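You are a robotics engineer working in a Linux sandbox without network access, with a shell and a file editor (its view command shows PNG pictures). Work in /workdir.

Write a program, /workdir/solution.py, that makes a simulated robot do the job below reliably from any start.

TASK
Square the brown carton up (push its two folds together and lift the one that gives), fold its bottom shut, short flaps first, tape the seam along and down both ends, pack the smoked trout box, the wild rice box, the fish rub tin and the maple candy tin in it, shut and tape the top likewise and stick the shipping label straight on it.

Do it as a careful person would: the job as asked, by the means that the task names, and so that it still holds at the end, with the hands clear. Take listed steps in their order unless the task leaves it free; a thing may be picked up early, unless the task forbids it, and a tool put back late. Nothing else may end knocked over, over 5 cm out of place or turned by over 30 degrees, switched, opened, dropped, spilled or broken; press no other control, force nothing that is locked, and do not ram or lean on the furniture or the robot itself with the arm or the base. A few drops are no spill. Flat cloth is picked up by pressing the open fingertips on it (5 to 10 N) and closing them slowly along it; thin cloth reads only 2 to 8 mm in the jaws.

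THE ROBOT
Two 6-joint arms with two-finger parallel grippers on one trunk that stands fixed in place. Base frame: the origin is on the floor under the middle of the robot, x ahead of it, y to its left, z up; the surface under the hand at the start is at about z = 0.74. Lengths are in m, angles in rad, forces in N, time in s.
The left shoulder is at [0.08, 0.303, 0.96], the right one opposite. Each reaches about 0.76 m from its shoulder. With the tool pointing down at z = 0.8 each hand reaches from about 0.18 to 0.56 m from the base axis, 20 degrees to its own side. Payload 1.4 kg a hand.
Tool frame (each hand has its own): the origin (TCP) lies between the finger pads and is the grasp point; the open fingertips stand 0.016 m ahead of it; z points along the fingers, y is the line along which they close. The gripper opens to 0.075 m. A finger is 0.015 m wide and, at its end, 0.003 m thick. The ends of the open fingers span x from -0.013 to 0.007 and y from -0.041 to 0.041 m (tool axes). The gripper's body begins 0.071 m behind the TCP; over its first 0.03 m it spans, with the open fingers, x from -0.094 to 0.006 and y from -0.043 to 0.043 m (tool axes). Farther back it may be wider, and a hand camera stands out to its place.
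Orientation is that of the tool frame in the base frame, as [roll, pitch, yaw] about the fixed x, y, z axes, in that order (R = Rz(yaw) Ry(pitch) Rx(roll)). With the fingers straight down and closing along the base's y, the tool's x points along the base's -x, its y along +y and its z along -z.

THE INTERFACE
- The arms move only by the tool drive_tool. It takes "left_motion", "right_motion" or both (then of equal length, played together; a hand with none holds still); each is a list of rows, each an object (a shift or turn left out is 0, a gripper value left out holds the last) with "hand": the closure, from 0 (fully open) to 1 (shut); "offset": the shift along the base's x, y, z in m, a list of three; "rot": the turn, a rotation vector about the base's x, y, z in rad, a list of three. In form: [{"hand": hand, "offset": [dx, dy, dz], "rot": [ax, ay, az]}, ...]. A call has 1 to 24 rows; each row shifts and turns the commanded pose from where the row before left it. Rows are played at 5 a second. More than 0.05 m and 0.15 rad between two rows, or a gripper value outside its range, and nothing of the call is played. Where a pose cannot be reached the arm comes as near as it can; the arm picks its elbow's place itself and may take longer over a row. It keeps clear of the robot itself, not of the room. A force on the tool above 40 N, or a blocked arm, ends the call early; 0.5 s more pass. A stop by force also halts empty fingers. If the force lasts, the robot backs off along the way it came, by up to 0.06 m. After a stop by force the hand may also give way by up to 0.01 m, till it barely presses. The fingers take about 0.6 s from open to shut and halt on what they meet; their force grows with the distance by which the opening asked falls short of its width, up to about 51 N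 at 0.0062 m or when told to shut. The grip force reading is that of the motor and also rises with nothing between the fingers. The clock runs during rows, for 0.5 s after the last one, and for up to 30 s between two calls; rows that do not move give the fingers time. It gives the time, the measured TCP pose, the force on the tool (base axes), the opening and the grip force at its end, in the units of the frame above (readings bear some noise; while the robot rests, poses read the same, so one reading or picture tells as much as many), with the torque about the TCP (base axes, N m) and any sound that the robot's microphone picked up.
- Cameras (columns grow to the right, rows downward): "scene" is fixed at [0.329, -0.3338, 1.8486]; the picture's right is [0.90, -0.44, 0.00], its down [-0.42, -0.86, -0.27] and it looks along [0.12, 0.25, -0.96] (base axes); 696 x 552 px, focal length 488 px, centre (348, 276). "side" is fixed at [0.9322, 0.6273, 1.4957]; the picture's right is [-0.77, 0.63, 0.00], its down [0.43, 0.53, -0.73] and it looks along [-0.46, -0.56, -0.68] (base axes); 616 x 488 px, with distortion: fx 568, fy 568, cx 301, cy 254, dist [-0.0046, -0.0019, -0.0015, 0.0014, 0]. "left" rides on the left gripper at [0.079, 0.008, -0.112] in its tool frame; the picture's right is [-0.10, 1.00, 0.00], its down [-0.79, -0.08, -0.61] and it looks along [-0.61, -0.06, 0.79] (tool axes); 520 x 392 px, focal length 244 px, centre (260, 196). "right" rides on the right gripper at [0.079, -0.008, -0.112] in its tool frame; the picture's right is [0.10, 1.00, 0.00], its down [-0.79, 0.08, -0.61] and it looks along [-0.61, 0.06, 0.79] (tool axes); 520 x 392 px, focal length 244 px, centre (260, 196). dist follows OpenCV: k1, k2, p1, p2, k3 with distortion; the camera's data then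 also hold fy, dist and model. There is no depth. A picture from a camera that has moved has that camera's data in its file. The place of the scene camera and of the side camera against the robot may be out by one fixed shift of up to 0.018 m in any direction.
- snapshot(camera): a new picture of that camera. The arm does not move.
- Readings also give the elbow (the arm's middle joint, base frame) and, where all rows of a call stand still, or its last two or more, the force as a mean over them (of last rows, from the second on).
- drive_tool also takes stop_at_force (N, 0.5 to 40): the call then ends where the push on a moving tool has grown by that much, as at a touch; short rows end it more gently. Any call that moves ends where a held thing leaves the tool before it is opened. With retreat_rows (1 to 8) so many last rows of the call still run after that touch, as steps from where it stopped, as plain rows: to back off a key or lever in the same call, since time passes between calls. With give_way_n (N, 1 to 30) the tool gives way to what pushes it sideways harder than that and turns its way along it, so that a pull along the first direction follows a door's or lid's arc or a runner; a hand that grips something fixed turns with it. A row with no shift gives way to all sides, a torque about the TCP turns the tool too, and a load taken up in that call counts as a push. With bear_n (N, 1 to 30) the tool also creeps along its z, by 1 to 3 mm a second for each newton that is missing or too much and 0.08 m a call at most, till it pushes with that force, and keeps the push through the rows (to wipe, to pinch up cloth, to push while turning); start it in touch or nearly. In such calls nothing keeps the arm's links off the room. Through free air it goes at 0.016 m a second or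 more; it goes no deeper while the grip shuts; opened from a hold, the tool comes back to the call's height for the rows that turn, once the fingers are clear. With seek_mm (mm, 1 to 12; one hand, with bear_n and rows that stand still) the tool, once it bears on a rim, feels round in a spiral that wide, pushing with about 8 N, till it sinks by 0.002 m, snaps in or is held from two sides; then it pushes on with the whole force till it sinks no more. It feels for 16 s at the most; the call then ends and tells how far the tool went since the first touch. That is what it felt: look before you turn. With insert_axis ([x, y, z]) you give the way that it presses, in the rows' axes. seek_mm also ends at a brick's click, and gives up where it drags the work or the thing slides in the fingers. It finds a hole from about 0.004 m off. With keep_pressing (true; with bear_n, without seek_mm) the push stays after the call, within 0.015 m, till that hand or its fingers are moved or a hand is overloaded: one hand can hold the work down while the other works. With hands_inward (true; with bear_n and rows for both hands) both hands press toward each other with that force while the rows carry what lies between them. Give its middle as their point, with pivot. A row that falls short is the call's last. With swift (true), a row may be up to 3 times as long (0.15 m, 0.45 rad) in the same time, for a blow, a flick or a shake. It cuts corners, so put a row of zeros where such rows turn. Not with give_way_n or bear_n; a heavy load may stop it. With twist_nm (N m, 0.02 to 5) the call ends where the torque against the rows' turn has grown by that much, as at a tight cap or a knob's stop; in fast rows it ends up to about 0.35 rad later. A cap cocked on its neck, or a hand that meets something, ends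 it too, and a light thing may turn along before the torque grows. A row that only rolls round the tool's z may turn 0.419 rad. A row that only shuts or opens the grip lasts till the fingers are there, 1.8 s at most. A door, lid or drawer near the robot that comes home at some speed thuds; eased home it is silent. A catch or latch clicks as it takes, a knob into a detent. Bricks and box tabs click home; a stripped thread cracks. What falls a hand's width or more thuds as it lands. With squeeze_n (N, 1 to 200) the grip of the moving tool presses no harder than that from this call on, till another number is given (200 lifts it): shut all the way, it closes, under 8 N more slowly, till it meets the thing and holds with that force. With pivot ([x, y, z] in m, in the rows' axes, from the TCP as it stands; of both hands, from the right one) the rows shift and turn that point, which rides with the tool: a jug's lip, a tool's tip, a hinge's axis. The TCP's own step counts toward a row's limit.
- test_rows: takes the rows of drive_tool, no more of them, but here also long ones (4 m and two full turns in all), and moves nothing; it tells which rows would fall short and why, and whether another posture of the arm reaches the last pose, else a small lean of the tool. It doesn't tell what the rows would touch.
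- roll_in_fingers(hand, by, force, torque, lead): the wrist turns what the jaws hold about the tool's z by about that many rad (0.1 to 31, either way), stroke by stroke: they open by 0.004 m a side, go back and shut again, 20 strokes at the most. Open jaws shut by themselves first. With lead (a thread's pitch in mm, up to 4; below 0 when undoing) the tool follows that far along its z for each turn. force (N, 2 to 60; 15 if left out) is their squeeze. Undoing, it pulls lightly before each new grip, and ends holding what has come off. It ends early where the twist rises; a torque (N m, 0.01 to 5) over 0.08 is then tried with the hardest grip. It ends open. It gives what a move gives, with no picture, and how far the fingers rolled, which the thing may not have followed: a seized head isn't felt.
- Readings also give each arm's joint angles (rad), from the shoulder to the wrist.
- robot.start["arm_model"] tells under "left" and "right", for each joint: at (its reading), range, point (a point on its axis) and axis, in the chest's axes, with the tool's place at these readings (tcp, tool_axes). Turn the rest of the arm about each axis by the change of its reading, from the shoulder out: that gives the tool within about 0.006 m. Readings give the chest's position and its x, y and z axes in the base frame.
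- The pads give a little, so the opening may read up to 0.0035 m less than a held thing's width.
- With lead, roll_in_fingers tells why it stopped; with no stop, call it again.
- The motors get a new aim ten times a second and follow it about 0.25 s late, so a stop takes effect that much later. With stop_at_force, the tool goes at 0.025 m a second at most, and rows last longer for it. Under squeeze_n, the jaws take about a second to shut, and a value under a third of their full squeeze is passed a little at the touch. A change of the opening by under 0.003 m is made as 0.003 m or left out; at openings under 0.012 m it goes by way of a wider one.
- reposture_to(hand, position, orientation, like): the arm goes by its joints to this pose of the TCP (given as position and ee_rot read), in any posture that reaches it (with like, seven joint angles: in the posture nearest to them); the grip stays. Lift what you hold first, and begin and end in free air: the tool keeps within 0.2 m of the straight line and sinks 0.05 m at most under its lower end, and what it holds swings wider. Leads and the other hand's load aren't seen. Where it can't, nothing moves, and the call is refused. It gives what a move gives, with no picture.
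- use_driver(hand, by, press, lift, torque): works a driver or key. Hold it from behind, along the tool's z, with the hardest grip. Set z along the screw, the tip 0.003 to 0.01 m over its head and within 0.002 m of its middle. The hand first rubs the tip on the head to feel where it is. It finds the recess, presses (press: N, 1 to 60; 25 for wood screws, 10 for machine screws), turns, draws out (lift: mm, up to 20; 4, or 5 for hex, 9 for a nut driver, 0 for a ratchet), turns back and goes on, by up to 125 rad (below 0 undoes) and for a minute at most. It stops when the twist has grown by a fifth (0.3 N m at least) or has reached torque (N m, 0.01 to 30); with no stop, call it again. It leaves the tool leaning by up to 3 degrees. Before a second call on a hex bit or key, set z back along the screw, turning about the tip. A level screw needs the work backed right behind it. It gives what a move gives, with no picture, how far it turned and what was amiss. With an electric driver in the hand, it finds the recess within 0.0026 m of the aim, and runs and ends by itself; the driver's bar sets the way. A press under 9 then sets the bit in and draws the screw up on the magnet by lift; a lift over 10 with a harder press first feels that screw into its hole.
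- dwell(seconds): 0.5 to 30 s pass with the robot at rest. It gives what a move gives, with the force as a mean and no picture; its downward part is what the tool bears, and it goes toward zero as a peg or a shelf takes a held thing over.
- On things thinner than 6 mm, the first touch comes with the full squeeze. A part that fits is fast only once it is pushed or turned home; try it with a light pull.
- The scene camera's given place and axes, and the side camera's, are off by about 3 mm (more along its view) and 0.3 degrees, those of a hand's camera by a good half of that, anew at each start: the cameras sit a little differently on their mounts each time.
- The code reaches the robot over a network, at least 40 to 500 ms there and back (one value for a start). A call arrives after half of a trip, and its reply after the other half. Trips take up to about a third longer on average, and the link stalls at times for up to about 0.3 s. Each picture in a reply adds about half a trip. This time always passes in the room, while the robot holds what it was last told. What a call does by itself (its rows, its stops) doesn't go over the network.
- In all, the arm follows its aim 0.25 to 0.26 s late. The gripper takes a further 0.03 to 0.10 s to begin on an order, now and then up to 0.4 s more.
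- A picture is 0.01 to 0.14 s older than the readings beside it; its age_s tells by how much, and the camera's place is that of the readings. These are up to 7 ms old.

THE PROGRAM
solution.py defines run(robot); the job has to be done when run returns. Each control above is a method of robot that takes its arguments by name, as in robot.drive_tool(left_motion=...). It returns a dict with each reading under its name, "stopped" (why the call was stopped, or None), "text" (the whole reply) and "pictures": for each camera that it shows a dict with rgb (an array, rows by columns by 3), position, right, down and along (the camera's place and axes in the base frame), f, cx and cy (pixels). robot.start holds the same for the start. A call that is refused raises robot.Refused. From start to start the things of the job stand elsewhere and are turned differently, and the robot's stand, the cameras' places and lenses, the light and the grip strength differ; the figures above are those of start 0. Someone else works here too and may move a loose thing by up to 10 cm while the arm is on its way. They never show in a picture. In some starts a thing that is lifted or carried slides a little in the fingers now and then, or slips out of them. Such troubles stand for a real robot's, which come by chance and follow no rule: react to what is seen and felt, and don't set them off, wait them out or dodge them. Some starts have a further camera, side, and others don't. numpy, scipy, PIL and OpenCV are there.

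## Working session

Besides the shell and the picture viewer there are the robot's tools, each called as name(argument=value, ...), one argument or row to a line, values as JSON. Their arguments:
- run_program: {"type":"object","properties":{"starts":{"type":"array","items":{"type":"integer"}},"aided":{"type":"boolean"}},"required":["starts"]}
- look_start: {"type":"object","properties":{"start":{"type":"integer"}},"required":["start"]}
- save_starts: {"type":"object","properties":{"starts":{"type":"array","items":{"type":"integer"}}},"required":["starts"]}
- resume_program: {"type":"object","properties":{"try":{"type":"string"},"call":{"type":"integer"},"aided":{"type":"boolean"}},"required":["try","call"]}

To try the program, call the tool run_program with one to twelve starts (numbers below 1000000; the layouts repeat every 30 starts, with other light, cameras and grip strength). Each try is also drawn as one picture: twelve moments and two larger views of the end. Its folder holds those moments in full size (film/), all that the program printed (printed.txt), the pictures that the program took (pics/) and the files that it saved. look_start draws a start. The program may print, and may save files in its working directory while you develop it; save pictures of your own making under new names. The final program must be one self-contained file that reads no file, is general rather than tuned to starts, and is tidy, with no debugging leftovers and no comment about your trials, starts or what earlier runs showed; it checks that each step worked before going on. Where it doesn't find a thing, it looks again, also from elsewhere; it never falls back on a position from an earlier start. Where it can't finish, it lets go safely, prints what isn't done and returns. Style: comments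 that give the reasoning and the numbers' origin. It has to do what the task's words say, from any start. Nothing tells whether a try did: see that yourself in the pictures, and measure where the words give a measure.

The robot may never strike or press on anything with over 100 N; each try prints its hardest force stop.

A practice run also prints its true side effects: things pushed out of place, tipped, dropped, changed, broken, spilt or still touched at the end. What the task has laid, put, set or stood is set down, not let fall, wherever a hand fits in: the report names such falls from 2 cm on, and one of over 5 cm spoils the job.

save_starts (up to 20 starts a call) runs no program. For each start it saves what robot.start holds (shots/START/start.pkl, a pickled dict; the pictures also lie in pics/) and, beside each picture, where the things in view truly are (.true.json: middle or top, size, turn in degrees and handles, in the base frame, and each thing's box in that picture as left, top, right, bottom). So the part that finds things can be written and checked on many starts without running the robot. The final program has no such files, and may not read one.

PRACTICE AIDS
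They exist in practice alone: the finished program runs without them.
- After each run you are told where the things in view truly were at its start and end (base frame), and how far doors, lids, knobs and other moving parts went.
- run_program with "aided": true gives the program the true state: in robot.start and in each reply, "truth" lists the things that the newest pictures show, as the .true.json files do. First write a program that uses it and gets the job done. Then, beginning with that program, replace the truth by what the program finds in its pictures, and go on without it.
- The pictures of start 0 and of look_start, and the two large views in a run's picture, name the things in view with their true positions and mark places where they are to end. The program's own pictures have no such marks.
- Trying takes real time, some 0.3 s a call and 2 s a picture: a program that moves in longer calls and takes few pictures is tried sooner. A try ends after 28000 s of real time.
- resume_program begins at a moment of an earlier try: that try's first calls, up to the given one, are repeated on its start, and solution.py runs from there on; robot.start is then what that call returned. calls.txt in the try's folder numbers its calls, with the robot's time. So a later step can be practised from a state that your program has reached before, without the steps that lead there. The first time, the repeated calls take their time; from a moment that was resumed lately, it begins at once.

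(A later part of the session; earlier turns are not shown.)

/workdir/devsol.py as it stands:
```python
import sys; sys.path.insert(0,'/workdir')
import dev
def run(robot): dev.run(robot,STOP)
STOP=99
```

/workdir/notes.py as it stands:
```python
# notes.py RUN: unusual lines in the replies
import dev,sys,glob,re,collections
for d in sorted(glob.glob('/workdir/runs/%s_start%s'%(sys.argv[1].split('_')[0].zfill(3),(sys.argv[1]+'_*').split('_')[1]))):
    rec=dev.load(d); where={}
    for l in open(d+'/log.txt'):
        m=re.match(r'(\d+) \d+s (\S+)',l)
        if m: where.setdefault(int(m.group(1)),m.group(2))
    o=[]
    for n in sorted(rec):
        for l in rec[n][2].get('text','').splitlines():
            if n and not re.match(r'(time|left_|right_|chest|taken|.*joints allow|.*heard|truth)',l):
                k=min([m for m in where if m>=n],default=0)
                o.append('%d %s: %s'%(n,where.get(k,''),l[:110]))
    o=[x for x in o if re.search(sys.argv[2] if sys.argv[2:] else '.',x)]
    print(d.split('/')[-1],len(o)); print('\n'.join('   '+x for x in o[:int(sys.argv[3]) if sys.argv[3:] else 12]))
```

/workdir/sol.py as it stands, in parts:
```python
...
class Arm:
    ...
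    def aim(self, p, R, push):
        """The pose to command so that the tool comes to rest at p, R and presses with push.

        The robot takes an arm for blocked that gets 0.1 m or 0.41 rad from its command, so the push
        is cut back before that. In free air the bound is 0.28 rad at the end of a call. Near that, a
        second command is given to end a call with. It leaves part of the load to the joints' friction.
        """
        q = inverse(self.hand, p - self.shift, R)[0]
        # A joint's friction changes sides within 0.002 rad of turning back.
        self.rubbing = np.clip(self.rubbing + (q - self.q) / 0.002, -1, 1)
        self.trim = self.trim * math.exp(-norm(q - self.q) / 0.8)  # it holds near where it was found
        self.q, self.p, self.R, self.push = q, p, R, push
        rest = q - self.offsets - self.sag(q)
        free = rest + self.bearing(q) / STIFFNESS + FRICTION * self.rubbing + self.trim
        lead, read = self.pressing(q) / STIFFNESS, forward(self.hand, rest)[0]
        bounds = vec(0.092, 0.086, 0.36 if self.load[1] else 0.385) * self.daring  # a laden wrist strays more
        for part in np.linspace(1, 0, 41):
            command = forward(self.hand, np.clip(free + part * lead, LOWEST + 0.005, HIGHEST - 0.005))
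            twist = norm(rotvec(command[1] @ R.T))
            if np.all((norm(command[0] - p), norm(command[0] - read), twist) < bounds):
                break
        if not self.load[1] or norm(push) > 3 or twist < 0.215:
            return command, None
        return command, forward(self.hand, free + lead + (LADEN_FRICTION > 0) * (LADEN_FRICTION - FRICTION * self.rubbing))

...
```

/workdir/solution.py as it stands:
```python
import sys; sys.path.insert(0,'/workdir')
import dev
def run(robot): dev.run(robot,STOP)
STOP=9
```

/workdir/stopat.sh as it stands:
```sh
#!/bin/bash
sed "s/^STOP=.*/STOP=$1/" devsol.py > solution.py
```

```bash
cd /workdir && ./stopat.sh 6; ./lg 102_2 442 452 | cut -c1-150
```

```text
443 fold_short_flaps:1620 R[-3,1,-2 r1 w62.1] c 458,-108,792 h6.4 t90 w92 T[-6 - -0 -1] 
445 fold_short_flaps:1621 R[-3,-6,-2 r1 w23.5] c 458,-108,792 h6.4 t90 w92 T[-6 - -0 -0] 
446 fold_short_flaps:1630 L[6,-1,2 r1 w55.4] c 458,-108,792 h6.4 t90 w92 
448 fold_short_flaps:1631 L[4,-1,8 r1 w55.3] c 458,-107,792 h6.4 t90 w92 T[125 - - 1] 
449 fold_short_flaps:1632 L[-1,0,-3 r1 w35.5] c 458,-107,792 h6.4 t90 w92 T[80 - -0 1] 
452 fold_short_flaps:1634 L[-2,0,5 r0 w35.5] c 458,-107,792 h6.4 t90 w92 T[98 - - 4] 
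```

resume_program(
  try="101_start5",
  call=268,
  aided=true,
)

```text
start 5: the program ran to its end; ended at 652 s after 80 calls; force stops 0; side effects: none; picture: runs/103_start5/film.png
truly, at the start (base frame, m): smoked trout box middle [0.314, 0.424, 0.754], turned 12.0 degrees; brown carton inside top [0.455, 0.157, 0.823], turned -103.0 degrees; wild rice box middle [0.476, 0.348, 0.758], turned -121.0 degrees; fish rub tin middle [0.322, 0.285, 0.759], turned -102.0 degrees; maple candy tin middle [0.31, 0.178, 0.759], turned -116.0 degrees; shipping label middle [0.365, -0.429, 0.815], turned -109.0 degrees; brown carton back bottom flap middle [0.373, 0.012, 0.751], turned to 0.0 degrees (shut 90.0, open 0.0); brown carton right bottom flap middle [0.37, -0.018, 0.745], turned to -0.0 degrees (shut 90.0, open 0.0); brown carton left bottom flap middle [0.42, 0.196, 0.748], turned to 0.0 degrees (shut 90.0, open 0.0); brown carton front bottom flap middle [0.409, 0.168, 0.742], turned to 0.0 degrees (shut 90.0, open 0.0); brown carton back wall middle [0.462, -0.009, 0.751], turned to 178.0 degrees (shut 90.0, open 0.0); brown carton right wall middle [0.455, -0.038, 0.745], turned to 2.0 degrees (shut 90.0, open 0.0); brown carton left wall middle [0.505, 0.177, 0.748], turned to 2.0 degrees (shut 90.0, open 0.0); brown carton right top flap middle [0.541, -0.058, 0.745], turned to -0.0 degrees (shut 90.0, open 0.0); blue tape gun middle [0.431, -0.237, 0.769], turned 3.0 degrees; brown carton back top flap middle [0.551, -0.029, 0.751], turned to 0.0 degrees (shut 90.0, open 0.0)
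truly, at the end (base frame, m): brown carton middle [0.37, -0.116, 0.871], turned -90.0 degrees; smoked trout box middle [0.343, 0.359, 0.754], turned 30.0 degrees; brown carton inside top [0.452, -0.116, 0.916], turned -90.0 degrees; wild rice box middle [0.512, 0.37, 0.758], turned -180.0 degrees; fish rub tin middle [0.443, 0.459, 0.759], turned -102.0 degrees; maple candy tin middle [0.38, 0.528, 0.759], turned -116.0 degrees; shipping label middle [0.365, -0.429, 0.815], turned -109.0 degrees; brown carton right bottom flap middle [0.451, -0.184, 0.916], turned to 93.7 degrees (shut 90.0, open 0.0); brown carton left bottom flap middle [0.453, -0.041, 0.918], turned to 90.0 degrees (shut 90.0, open 0.0); brown carton right wall middle [0.453, -0.224, 0.871], turned to 92.1 degrees (shut 90.0, open 0.0); brown carton left wall middle [0.451, -0.001, 0.871], turned to 92.1 degrees (shut 90.0, open 0.0); brown carton front bottom flap middle [0.41, -0.116, 0.922], turned to 90.3 degrees (shut 90.0, open 0.0); brown carton back bottom flap middle [0.493, -0.109, 0.922], turned to 90.2 degrees (shut 90.0, open 0.0); brown carton left top flap middle [0.451, -0.001, 0.784], turned to 0.0 degrees (shut 90.0, open 0.0); brown carton right top flap middle [0.452, -0.224, 0.784], turned to 0.0 degrees (shut 90.0, open 0.0); brown carton back wall middle [0.533, -0.109, 0.871], turned to 87.9 degrees (shut 90.0, open 0.0)
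truly, parts that move: brown carton back bottom flap turns from 90 (shut) to 0 (open) degrees: 0 at the start, -18.1 to 90.6 on the way, 90.2 at the end; brown carton right bottom flap turns from 90 (shut) to 0 (open) degrees: -0 at the start, -0 to 154.5 on the way, 93.7 at the end; brown carton left bottom flap turns from 90 (shut) to 0 (open) degrees: 0 at the start, -6.1 to 127.6 on the way, 90 at the end; brown carton front bottom flap turns from 90 (shut) to 0 (open) degrees: 0 at the start, -1.5 to 90.3 on the way, 90.3 at the end; brown carton back wall turns from 90 (shut) to 0 (open) degrees: 178 at the start, 45 to 178 on the way, 87.9 at the end; brown carton right wall turns from 90 (shut) to 0 (open) degrees: 2 at the start, 2 to 135 on the way, 92.1 at the end; brown carton left wall turns from 90 (shut) to 0 (open) degrees: 2 at the start, 2 to 135 on the way, 92.1 at the end; brown carton right top flap turns from 90 (shut) to 0 (open) degrees: -0 at the start, -0 to -0 on the way, 0 at the end
348 ok
```

```bash
cd /workdir && ./stopat.sh 9; ./lg 103_5 268 282 | cut -c1-150; grep "contrast\|is_taped [TF]" runs/103_start5/log.txt; cp sol.py /tmp/sol_keep.py; sed -i 's/0.36 if self.load\[1\] else 0.385/0.36 if self.load[1] else 0.41/' sol.py
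```

```text
268 take_gun:1196 R[-5,10,-13 r3 w54.7] B[90 94 90 90] T[0 - -1 2] G - 
269 = spot_gun 467,-328 h-79.9 T -
271 take_gun:1210 R[-2,-4,1 r2 w54.7] B[90 94 90 90] G 469,-327,769 y-78 t0 
274 = share still_there 0.007
274 = still_there True 
275 reach:408 R[5,4,6 r1 w54.7] B[90 94 90 90] 
278 take_gun:1213 R[-1,-2,1 r0 w21.8] B[90 94 90 90] G 469,-328,769 y-79 t0 
279 take_gun:1217 R[-4,-3,-9 r2 w21.8] B[90 94 90 90] G 461,-331,900 y-79 t1 
281 fetch_gun:1822 R[-2,-3,-12 r2 w21.8] B[90 94 90 90] T[0 - - 2] G 448,-343,1115 y-88 t90 
282 = gun_seat ((0.00491 -0 0.00253) -1.3) T h -59,-1,2 tilt -1.6
343  = contrast 63 61 58 60 55 56 55 51 52 50 48 48 49
346  = contrast 56 49 47 47
347  = contrast 35 43 43 44
348  = is_taped True 
```

resume_program(
  try="101_start6",
  call=448,
  aided=true,
)

```text
start 6: the program ran to its end; ended at 900 s after 11 calls; force stops 0; side effects: none; picture: runs/104_start6/film.png
truly, at the start (base frame, m): brown carton middle [0.468, 0.098, 0.742], turned -81.0 degrees; smoked trout box middle [0.306, 0.443, 0.754], turned -101.0 degrees; brown carton inside top [0.424, 0.09, 0.823], turned -81.0 degrees; wild rice box middle [0.491, 0.323, 0.758], turned 97.0 degrees; fish rub tin middle [0.423, 0.432, 0.759], turned 29.0 degrees; maple candy tin middle [0.53, 0.439, 0.759], turned -96.0 degrees; shipping label middle [0.374, -0.471, 0.815], turned -88.0 degrees; brown carton back bottom flap middle [0.404, -0.075, 0.751], turned to 0.0 degrees (shut 90.0, open 0.0); brown carton front bottom flap middle [0.378, 0.083, 0.742], turned to 0.0 degrees (shut 90.0, open 0.0); brown carton left bottom flap middle [0.377, 0.113, 0.748], turned to 0.0 degrees (shut 90.0, open 0.0); brown carton back wall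 middle [0.494, -0.06, 0.751], turned to 178.0 degrees (shut 90.0, open 0.0); brown carton left wall middle [0.463, 0.127, 0.748], turned to 2.0 degrees (shut 90.0, open 0.0); blue tape gun middle [0.432, -0.274, 0.769], turned 22.0 degrees; brown carton back top flap middle [0.584, -0.045, 0.751], turned to 0.0 degrees (shut 90.0, open 0.0); brown carton right top flap middle [0.585, -0.076, 0.745], turned to -0.0 degrees (shut 90.0, open 0.0); brown carton front top flap middle [0.558, 0.112, 0.742], turned to 0.0 degrees (shut 90.0, open 0.0)
truly, at the end (base frame, m): brown carton middle [0.535, -0.105, 0.792], turned -85.0 degrees; smoked trout box middle [0.446, -0.109, 0.757], turned -175.0 degrees; brown carton inside top [0.453, -0.112, 0.748], turned -85.0 degrees; wild rice box middle [0.447, -0.107, 0.789], turned 5.0 degrees; fish rub tin middle [0.409, -0.045, 0.767], turned -55.0 degrees; maple candy tin middle [0.486, -0.033, 0.767], turned -178.0 degrees; shipping label middle [0.374, -0.471, 0.815], turned -88.0 degrees; brown carton front top flap middle [0.503, -0.107, 0.869], turned to 51.0 degrees (shut 90.0, open 0.0); brown carton back top flap middle [0.403, -0.111, 0.869], turned to 50.8 degrees (shut 90.0, open 0.0); brown carton left top flap middle [0.445, -0.038, 0.84], turned to 88.7 degrees (shut 90.0, open 0.0); brown carton right top flap middle [0.461, -0.18, 0.835], turned to 95.9 degrees (shut 90.0, open 0.0); brown carton left wall middle [0.443, 0.002, 0.792], turned to 91.8 degrees (shut 90.0, open 0.0); brown carton back wall middle [0.371, -0.114, 0.792], turned to 88.2 degrees (shut 90.0, open 0.0); brown carton front bottom flap middle [0.494, -0.108, 0.742], turned to 90.0 degrees (shut 90.0, open 0.0); brown carton left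 bottom flap middle [0.445, -0.039, 0.745], turned to 89.7 degrees (shut 90.0, open 0.0); brown carton back bottom flap middle [0.412, -0.11, 0.742], turned to 90.0 degrees (shut 90.0, open 0.0)
truly, parts that move: brown carton back bottom flap turns from 90 (shut) to 0 (open) degrees: 0 at the start, -19.3 to 90.6 on the way, 90 at the end; brown carton front bottom flap turns from 90 (shut) to 0 (open) degrees: 0 at the start, -1.3 to 90.4 on the way, 90 at the end; brown carton left bottom flap turns from 90 (shut) to 0 (open) degrees: 0 at the start, -5.6 to 130.2 on the way, 89.7 at the end; brown carton back wall turns from 90 (shut) to 0 (open) degrees: 178 at the start, 45 to 178 on the way, 88.2 at the end; brown carton left wall turns from 90 (shut) to 0 (open) degrees: 2 at the start, 2 to 135 on the way, 91.8 at the end; brown carton back top flap turns from 90 (shut) to 0 (open) degrees: 0 at the start, -2.6 to 90.3 on the way, 50.8 at the end; brown carton right top flap turns from 90 (shut) to 0 (open) degrees: -0 at the start, -0.2 to 157.4 on the way, 95.9 at the end; brown carton front top flap turns from 90 (shut) to 0 (open) degrees: 0 at the start, -0.9 to 90.4 on the way, 51 at the end
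459 ok
```

```bash
cd /workdir && ./mk; ./lg 104_6 448 466 | cut -c1-150; ./py notes.py 104 "blocked"
```

```text
448 fold_near_flap:1728 L[1,1,-6 r1 w60.1] c 454,-109,792 h5.7 t90 w92 T[86 96 58 2] 
449 press_over:1675 L[-1,3,-6 r1 w60.4] R[2,1,1 r1] T[87 96 62 7] 
450 press_over:1675 L[-4,2,-6 r2 w60.7] R[2,1,3 r1] D94 T[88 96 62 22] 
451 press_over:1675 L[-1,1,-8 r2 w60.4] R[2,1,3 r1] D93 T[88 96 62 42] 
452 press_over:1675 L[-5,0,-10 r3 w60.1] R[1,1,2 r1] T[89 96 62 62] 
453 press_over:1675 L[-5,2,-10 r3 w60.1] R[1,1,1 r1] T[90 96 62 84] 
454 press_over:1675 L[-6,0,7 r2 w60.1] D87 R[0,1,-1 r1] T[90 96 65 90] 
455 press_over:1680 L[-6,0,6 r2 w60.1] D86 
456 press_over:1682 L[-1,2,-10 r2 w60.1] R[1,1,0 r1] T[90 96 62 85] 
457 press_over:1682 L[0,0,-2 r1 w60.1] R[0,1,0 r1] T[89 96 62 57] 
458 press_over:1682 L[0,-1,-1 r1 w60.1] R[0,1,0 r1] T[89 96 62 51] 
459 fold_near_flap:1730 L[-2,-2,-4 r1 w60.1] R[-1,0,-6 r1] T[89 96 51 51] 
== END 459 899.5
104_start6 0
```

```bash
cd /workdir && ls && ./mk && wc sol.py
```

```text
__pycache__
ba.py
ba2.py
ba3.py
ba4.py
ba5.py
calfit.py
cam.py
cap.py
cl.py
core.py
crop.py
dev.py
devsol.py
dry.py
dv.py
e1.py
e2.py
e3.py
ed.py
fl.py
fm.py
gn.py
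hue.py
l
l.txt
lab1.py
lab2.py
last
ld.py
ld2.py
lead.py
lg
lib.py
ll
mk
mont.py
moved.py
mr.py
notes.py
old
parts
pic.py
pics
pk.py
pk2.py
pth.py
py
r.txt
resume
rp.py
rp2.py
runs
shots
sol.py
solution.py
st
st.py
start0
stopat.sh
t1.py
t10.py
t11.py
t12.py
t13.py
t14.py
t15.py
t16.py
t17.py
t18.py
t19.py
t2.py
t20.py
t21.py
t22.py
t23.py
t24.py
t3.py
t4.py
t5.py
t6.py
t7.py
t8.py
t9.py
tp.py
truth0.pkl
tst.py
tv.py
tv2.py
tx.py
v
views.py
vis.py
vs.py
wf.py
  2247  13924 107861 sol.py
```

```bash
cd /workdir && cp sol.py solution.py && cat parts/90_run* && cat parts/00_head*
```

```text
# ---------------------------------------------------------------- the job

STEPS = (("lay the tape gun ready", lay_gun_ready), ("make room", clear_table),
         ("square the carton up", square_up), ("stand it bottom up", stand_up),
         ("fold its bottom shut", shut_bottom), ("tape its bottom", tape_bottom),
         ("turn it upright", turn_over), ("pack the goods", pack),
         ("fold its top shut", shut_top), ("tape its top", tape_top),
         ("stick the label on", stick_label), ("put the tape gun back", put_gun_back))


def withdraw(rig):
    """Set down what a hand still carries where it was taken, and bring both hands clear."""
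    for hand, arm in rig.arms.items():
        try:
            if arm.origin:
                rig.move(**{hand: arm.rise(1.05)})
                set_down(rig, hand, *arm.origin, 0.075)
            else:
                let_go(rig, hand, max(arm.opening, 0.03))
                rig.move(**{hand: arm.rise(1.05)})
            rig.park(hand)
        except Failed as trouble:
            print(f"The {hand} hand could not be brought clear: {trouble}.")


def run(robot):
    rig, done = Rig(robot), 0
    try:
        bench = survey(rig)
        for _, step in STEPS:
            step(rig, bench)
            done += 1
        rig.park(*SIDE)
        print("The carton is packed, taped and labelled.")
    except Exception as trouble:  # whatever it was, the hands are not left holding things
        print(f"Stopped because {trouble}. Not done: {'; '.join(name for name, _ in STEPS[done:])}.")
        withdraw(rig)
"""Square up a carton, shut and tape its bottom, pack it, shut and tape its top, and label it.

Lengths are in m, forces in N, headings and tilts in degrees, joint angles in rad.
A carton's heading h is the direction across it: ahead(h) points to its far long
wall and ahead(h + 90) along the seam, to the robot's left.
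"""
import itertools
import math
import re
from collections import namedtuple

import cv2
import numpy as np
from scipy import ndimage, optimize
```

run_program(
  starts=[1003,1011],
)

```text
start 1003: the program ran to its end; ended at 1140 s after 624 calls; force stops 0; side effects: none; picture: runs/105_start1003/film.png
truly, at the start (base frame, m): brown carton middle [0.312, 0.102, 0.742], turned -63.0 degrees; smoked trout box middle [0.251, 0.348, 0.754], turned -104.0 degrees; brown carton inside top [0.272, 0.082, 0.823], turned -63.0 degrees; wild rice box middle [0.362, 0.378, 0.758], turned -118.0 degrees; fish rub tin middle [0.48, 0.46, 0.759], turned -114.0 degrees; maple candy tin middle [0.535, 0.276, 0.759], turned -4.0 degrees; shipping label middle [0.329, -0.447, 0.815], turned -62.0 degrees; brown carton back bottom flap middle [0.303, -0.082, 0.751], turned to 0.0 degrees (shut 90.0, open 0.0); brown carton front bottom flap middle [0.231, 0.061, 0.742], turned to 0.0 degrees (shut 90.0, open 0.0); brown carton left bottom flap middle [0.221, 0.089, 0.748], turned to 0.0 degrees (shut 90.0, open 0.0); brown carton back wall middle [0.385, -0.041, 0.751], turned to 178.0 degrees (shut 90.0, open 0.0); brown carton left wall middle [0.299, 0.129, 0.748], turned to 2.0 degrees (shut 90.0, open 0.0); brown carton back top flap middle [0.466, 0.001, 0.751], turned to 0.0 degrees (shut 90.0, open 0.0); brown carton front top flap middle [0.394, 0.143, 0.742], turned to 0.0 degrees (shut 90.0, open 0.0); brown carton left top flap middle [0.377, 0.168, 0.748], turned to 0.0 degrees (shut 90.0, open 0.0); blue tape gun middle [0.415, -0.248, 0.769], turned 4.0 degrees
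truly, at the end (base frame, m): brown carton middle [0.528, -0.001, 0.792], turned -86.0 degrees; smoked trout box middle [0.439, -0.004, 0.757], turned -175.0 degrees; brown carton inside top [0.446, -0.008, 0.748], turned -86.0 degrees; wild rice box middle [0.442, -0.004, 0.789], turned -175.0 degrees; fish rub tin middle [0.401, 0.056, 0.767], turned 161.0 degrees; maple candy tin middle [0.478, 0.067, 0.767], turned -94.0 degrees; shipping label middle [0.414, -0.008, 0.845], turned 5.0 degrees; label feeder middle [0.351, -0.435, 0.777], turned -62.0 degrees
truly, parts that move: brown carton back bottom flap turns from 90 (shut) to 0 (open) degrees: 0 at the start, -18.6 to 90.6 on the way, 90 at the end; brown carton front bottom flap turns from 90 (shut) to 0 (open) degrees: 0 at the start, -0.3 to 90.3 on the way, 90 at the end; brown carton left bottom flap turns from 90 (shut) to 0 (open) degrees: 0 at the start, -5.6 to 130.2 on the way, 89.7 at the end; brown carton back wall turns from 90 (shut) to 0 (open) degrees: 178 at the start, 45 to 178 on the way, 88.3 at the end; brown carton left wall turns from 90 (shut) to 0 (open) degrees: 2 at the start, 2 to 135 on the way, 91.7 at the end; brown carton back top flap turns from 90 (shut) to 0 (open) degrees: 0 at the start, -2.8 to 90.3 on the way, 90.3 at the end; brown carton front top flap turns from 90 (shut) to 0 (open) degrees: 0 at the start, -1 to 90.4 on the way, 90.2 at the end; brown carton left top flap turns from 90 (shut) to 0 (open) degrees: 0 at the start, -4.7 to 125.1 on the way, 90 at the end
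The carton is packed, taped and labelled.

start 1011: the program ran to its end; ended at 1232 s after 655 calls; force stops 0; side effects: none; picture: runs/105_start1011/film.png
truly, at the start (base frame, m): brown carton middle [0.421, 0.097, 0.742], turned 12.0 degrees; smoked trout box middle [0.334, 0.402, 0.754], turned -85.0 degrees; brown carton inside top [0.431, 0.054, 0.823], turned 12.0 degrees; wild rice box middle [0.565, 0.547, 0.758], turned -126.0 degrees; fish rub tin middle [0.673, 0.361, 0.759], turned -155.0 degrees; maple candy tin middle [0.482, 0.426, 0.759], turned 100.0 degrees; shipping label middle [0.437, -0.432, 0.815], turned -69.0 degrees; brown carton left bottom flap middle [0.411, 0.005, 0.748], turned to 0.0 degrees (shut 90.0, open 0.0); brown carton left wall middle [0.392, 0.091, 0.748], turned to 2.0 degrees (shut 90.0, open 0.0); brown carton front bottom flap middle [0.441, 0.008, 0.742], turned to 0.0 degrees (shut 90.0, open 0.0); brown carton left top flap middle [0.373, 0.176, 0.748], turned to 0.0 degrees (shut 90.0, open 0.0); brown carton front top flap middle [0.402, 0.186, 0.742], turned to 0.0 degrees (shut 90.0, open 0.0); blue tape gun middle [0.527, -0.189, 0.769], turned 24.0 degrees; brown carton back bottom flap middle [0.597, 0.042, 0.751], turned to 0.0 degrees (shut 90.0, open 0.0); brown carton back wall middle [0.578, 0.131, 0.751], turned to 178.0 degrees (shut 90.0, open 0.0); brown carton right bottom flap middle [0.626, 0.052, 0.745], turned to -0.0 degrees (shut 90.0, open 0.0)
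truly, at the end (base frame, m): brown carton middle [0.523, 0.072, 0.792], turned -85.0 degrees; smoked trout box middle [0.442, 0.067, 0.757], turned -174.0 degrees; brown carton inside top [0.442, 0.065, 0.748], turned -85.0 degrees; wild rice box middle [0.437, 0.068, 0.789], turned -174.0 degrees; fish rub tin middle [0.397, 0.135, 0.767], turned 117.0 degrees; maple candy tin middle [0.479, 0.14, 0.767], turned 16.0 degrees; shipping label middle [0.403, 0.062, 0.845], turned 6.0 degrees; label feeder middle [0.461, -0.423, 0.777], turned -69.0 degrees
truly, parts that move: brown carton left bottom flap turns from 90 (shut) to 0 (open) degrees: 0 at the start, -5.4 to 129.3 on the way, 89.7 at the end; brown carton left wall turns from 90 (shut) to 0 (open) degrees: 2 at the start, 2 to 135 on the way, 91.8 at the end; brown carton front bottom flap turns from 90 (shut) to 0 (open) degrees: 0 at the start, -0.8 to 90.3 on the way, 90 at the end; brown carton left top flap turns from 90 (shut) to 0 (open) degrees: 0 at the start, -5.3 to 125.2 on the way, 90 at the end; brown carton front top flap turns from 90 (shut) to 0 (open) degrees: 0 at the start, -1.5 to 90.4 on the way, 90.2 at the end; brown carton back bottom flap turns from 90 (shut) to 0 (open) degrees: 0 at the start, -18.5 to 90.7 on the way, 90 at the end; brown carton back wall turns from 90 (shut) to 0 (open) degrees: 178 at the start, 45 to 178 on the way, 88.2 at the end; brown carton right bottom flap turns from 90 (shut) to 0 (open) degrees: -0 at the start, -0.1 to 155.9 on the way, 89.7 at the end
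The carton is packed, taped and labelled.
```

View /workdir/runs/105_start1003/film.png

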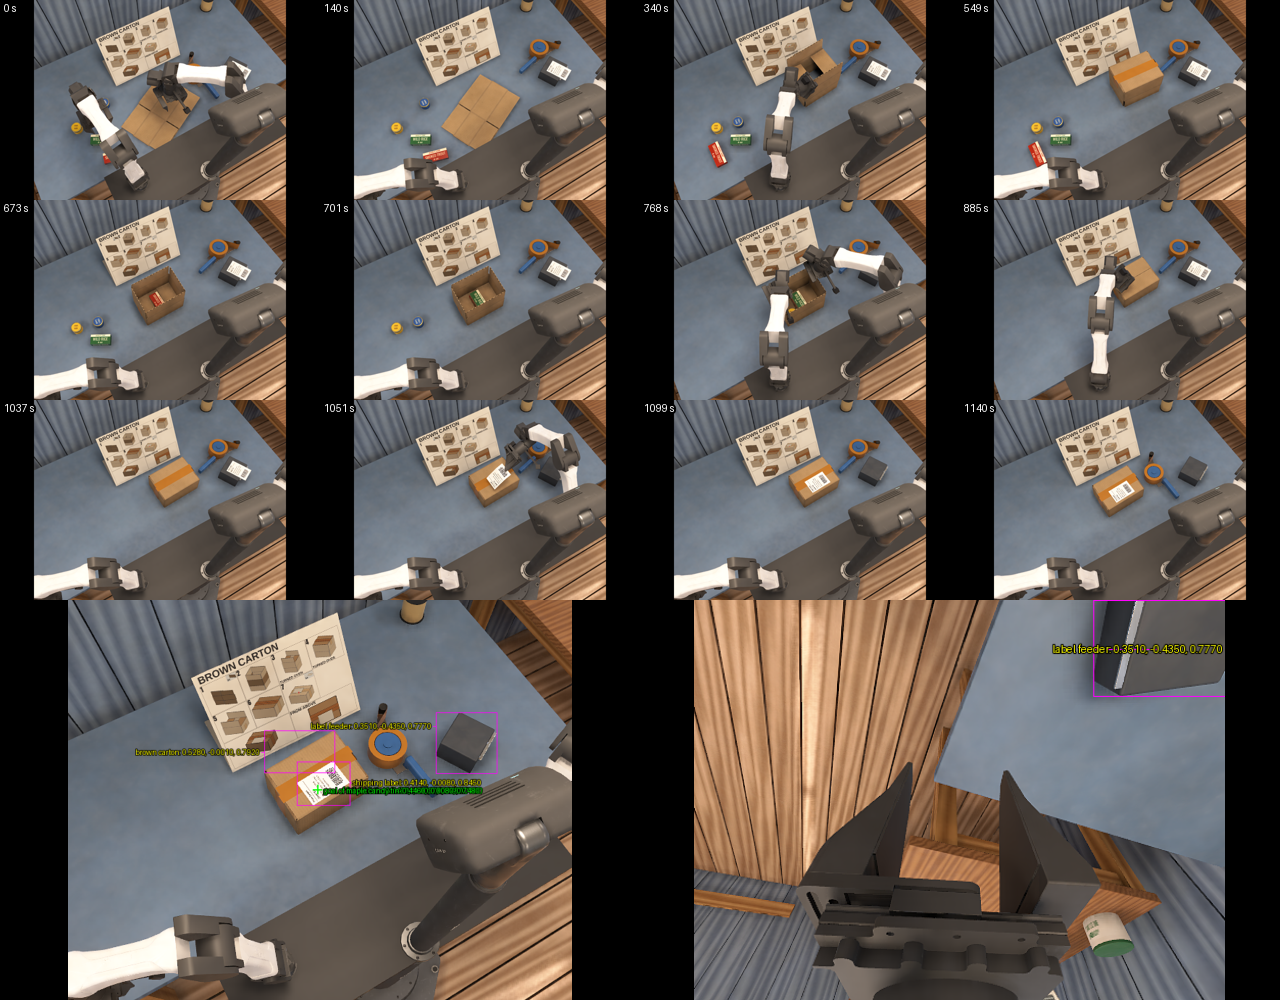

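```bash
cd /workdir && ls runs/105_start1003 runs/105_start1003/film && cat runs/105_start1003/printed.txt | head; ls runs/105_start1003/pics | wc -l
```

```text
runs/105_start1003:
calls.txt
film
film.png
pics
printed.txt
solution.py

runs/105_start1003/film:
00_0s.png
01_140s.png
02_340s.png
03_549s.png
04_673s.png
05_701s.png
06_768s.png
07_885s.png
08_1037s.png
09_1051s.png
10_1099s.png
11_1140s.png
The carton is packed, taped and labelled.
220
```

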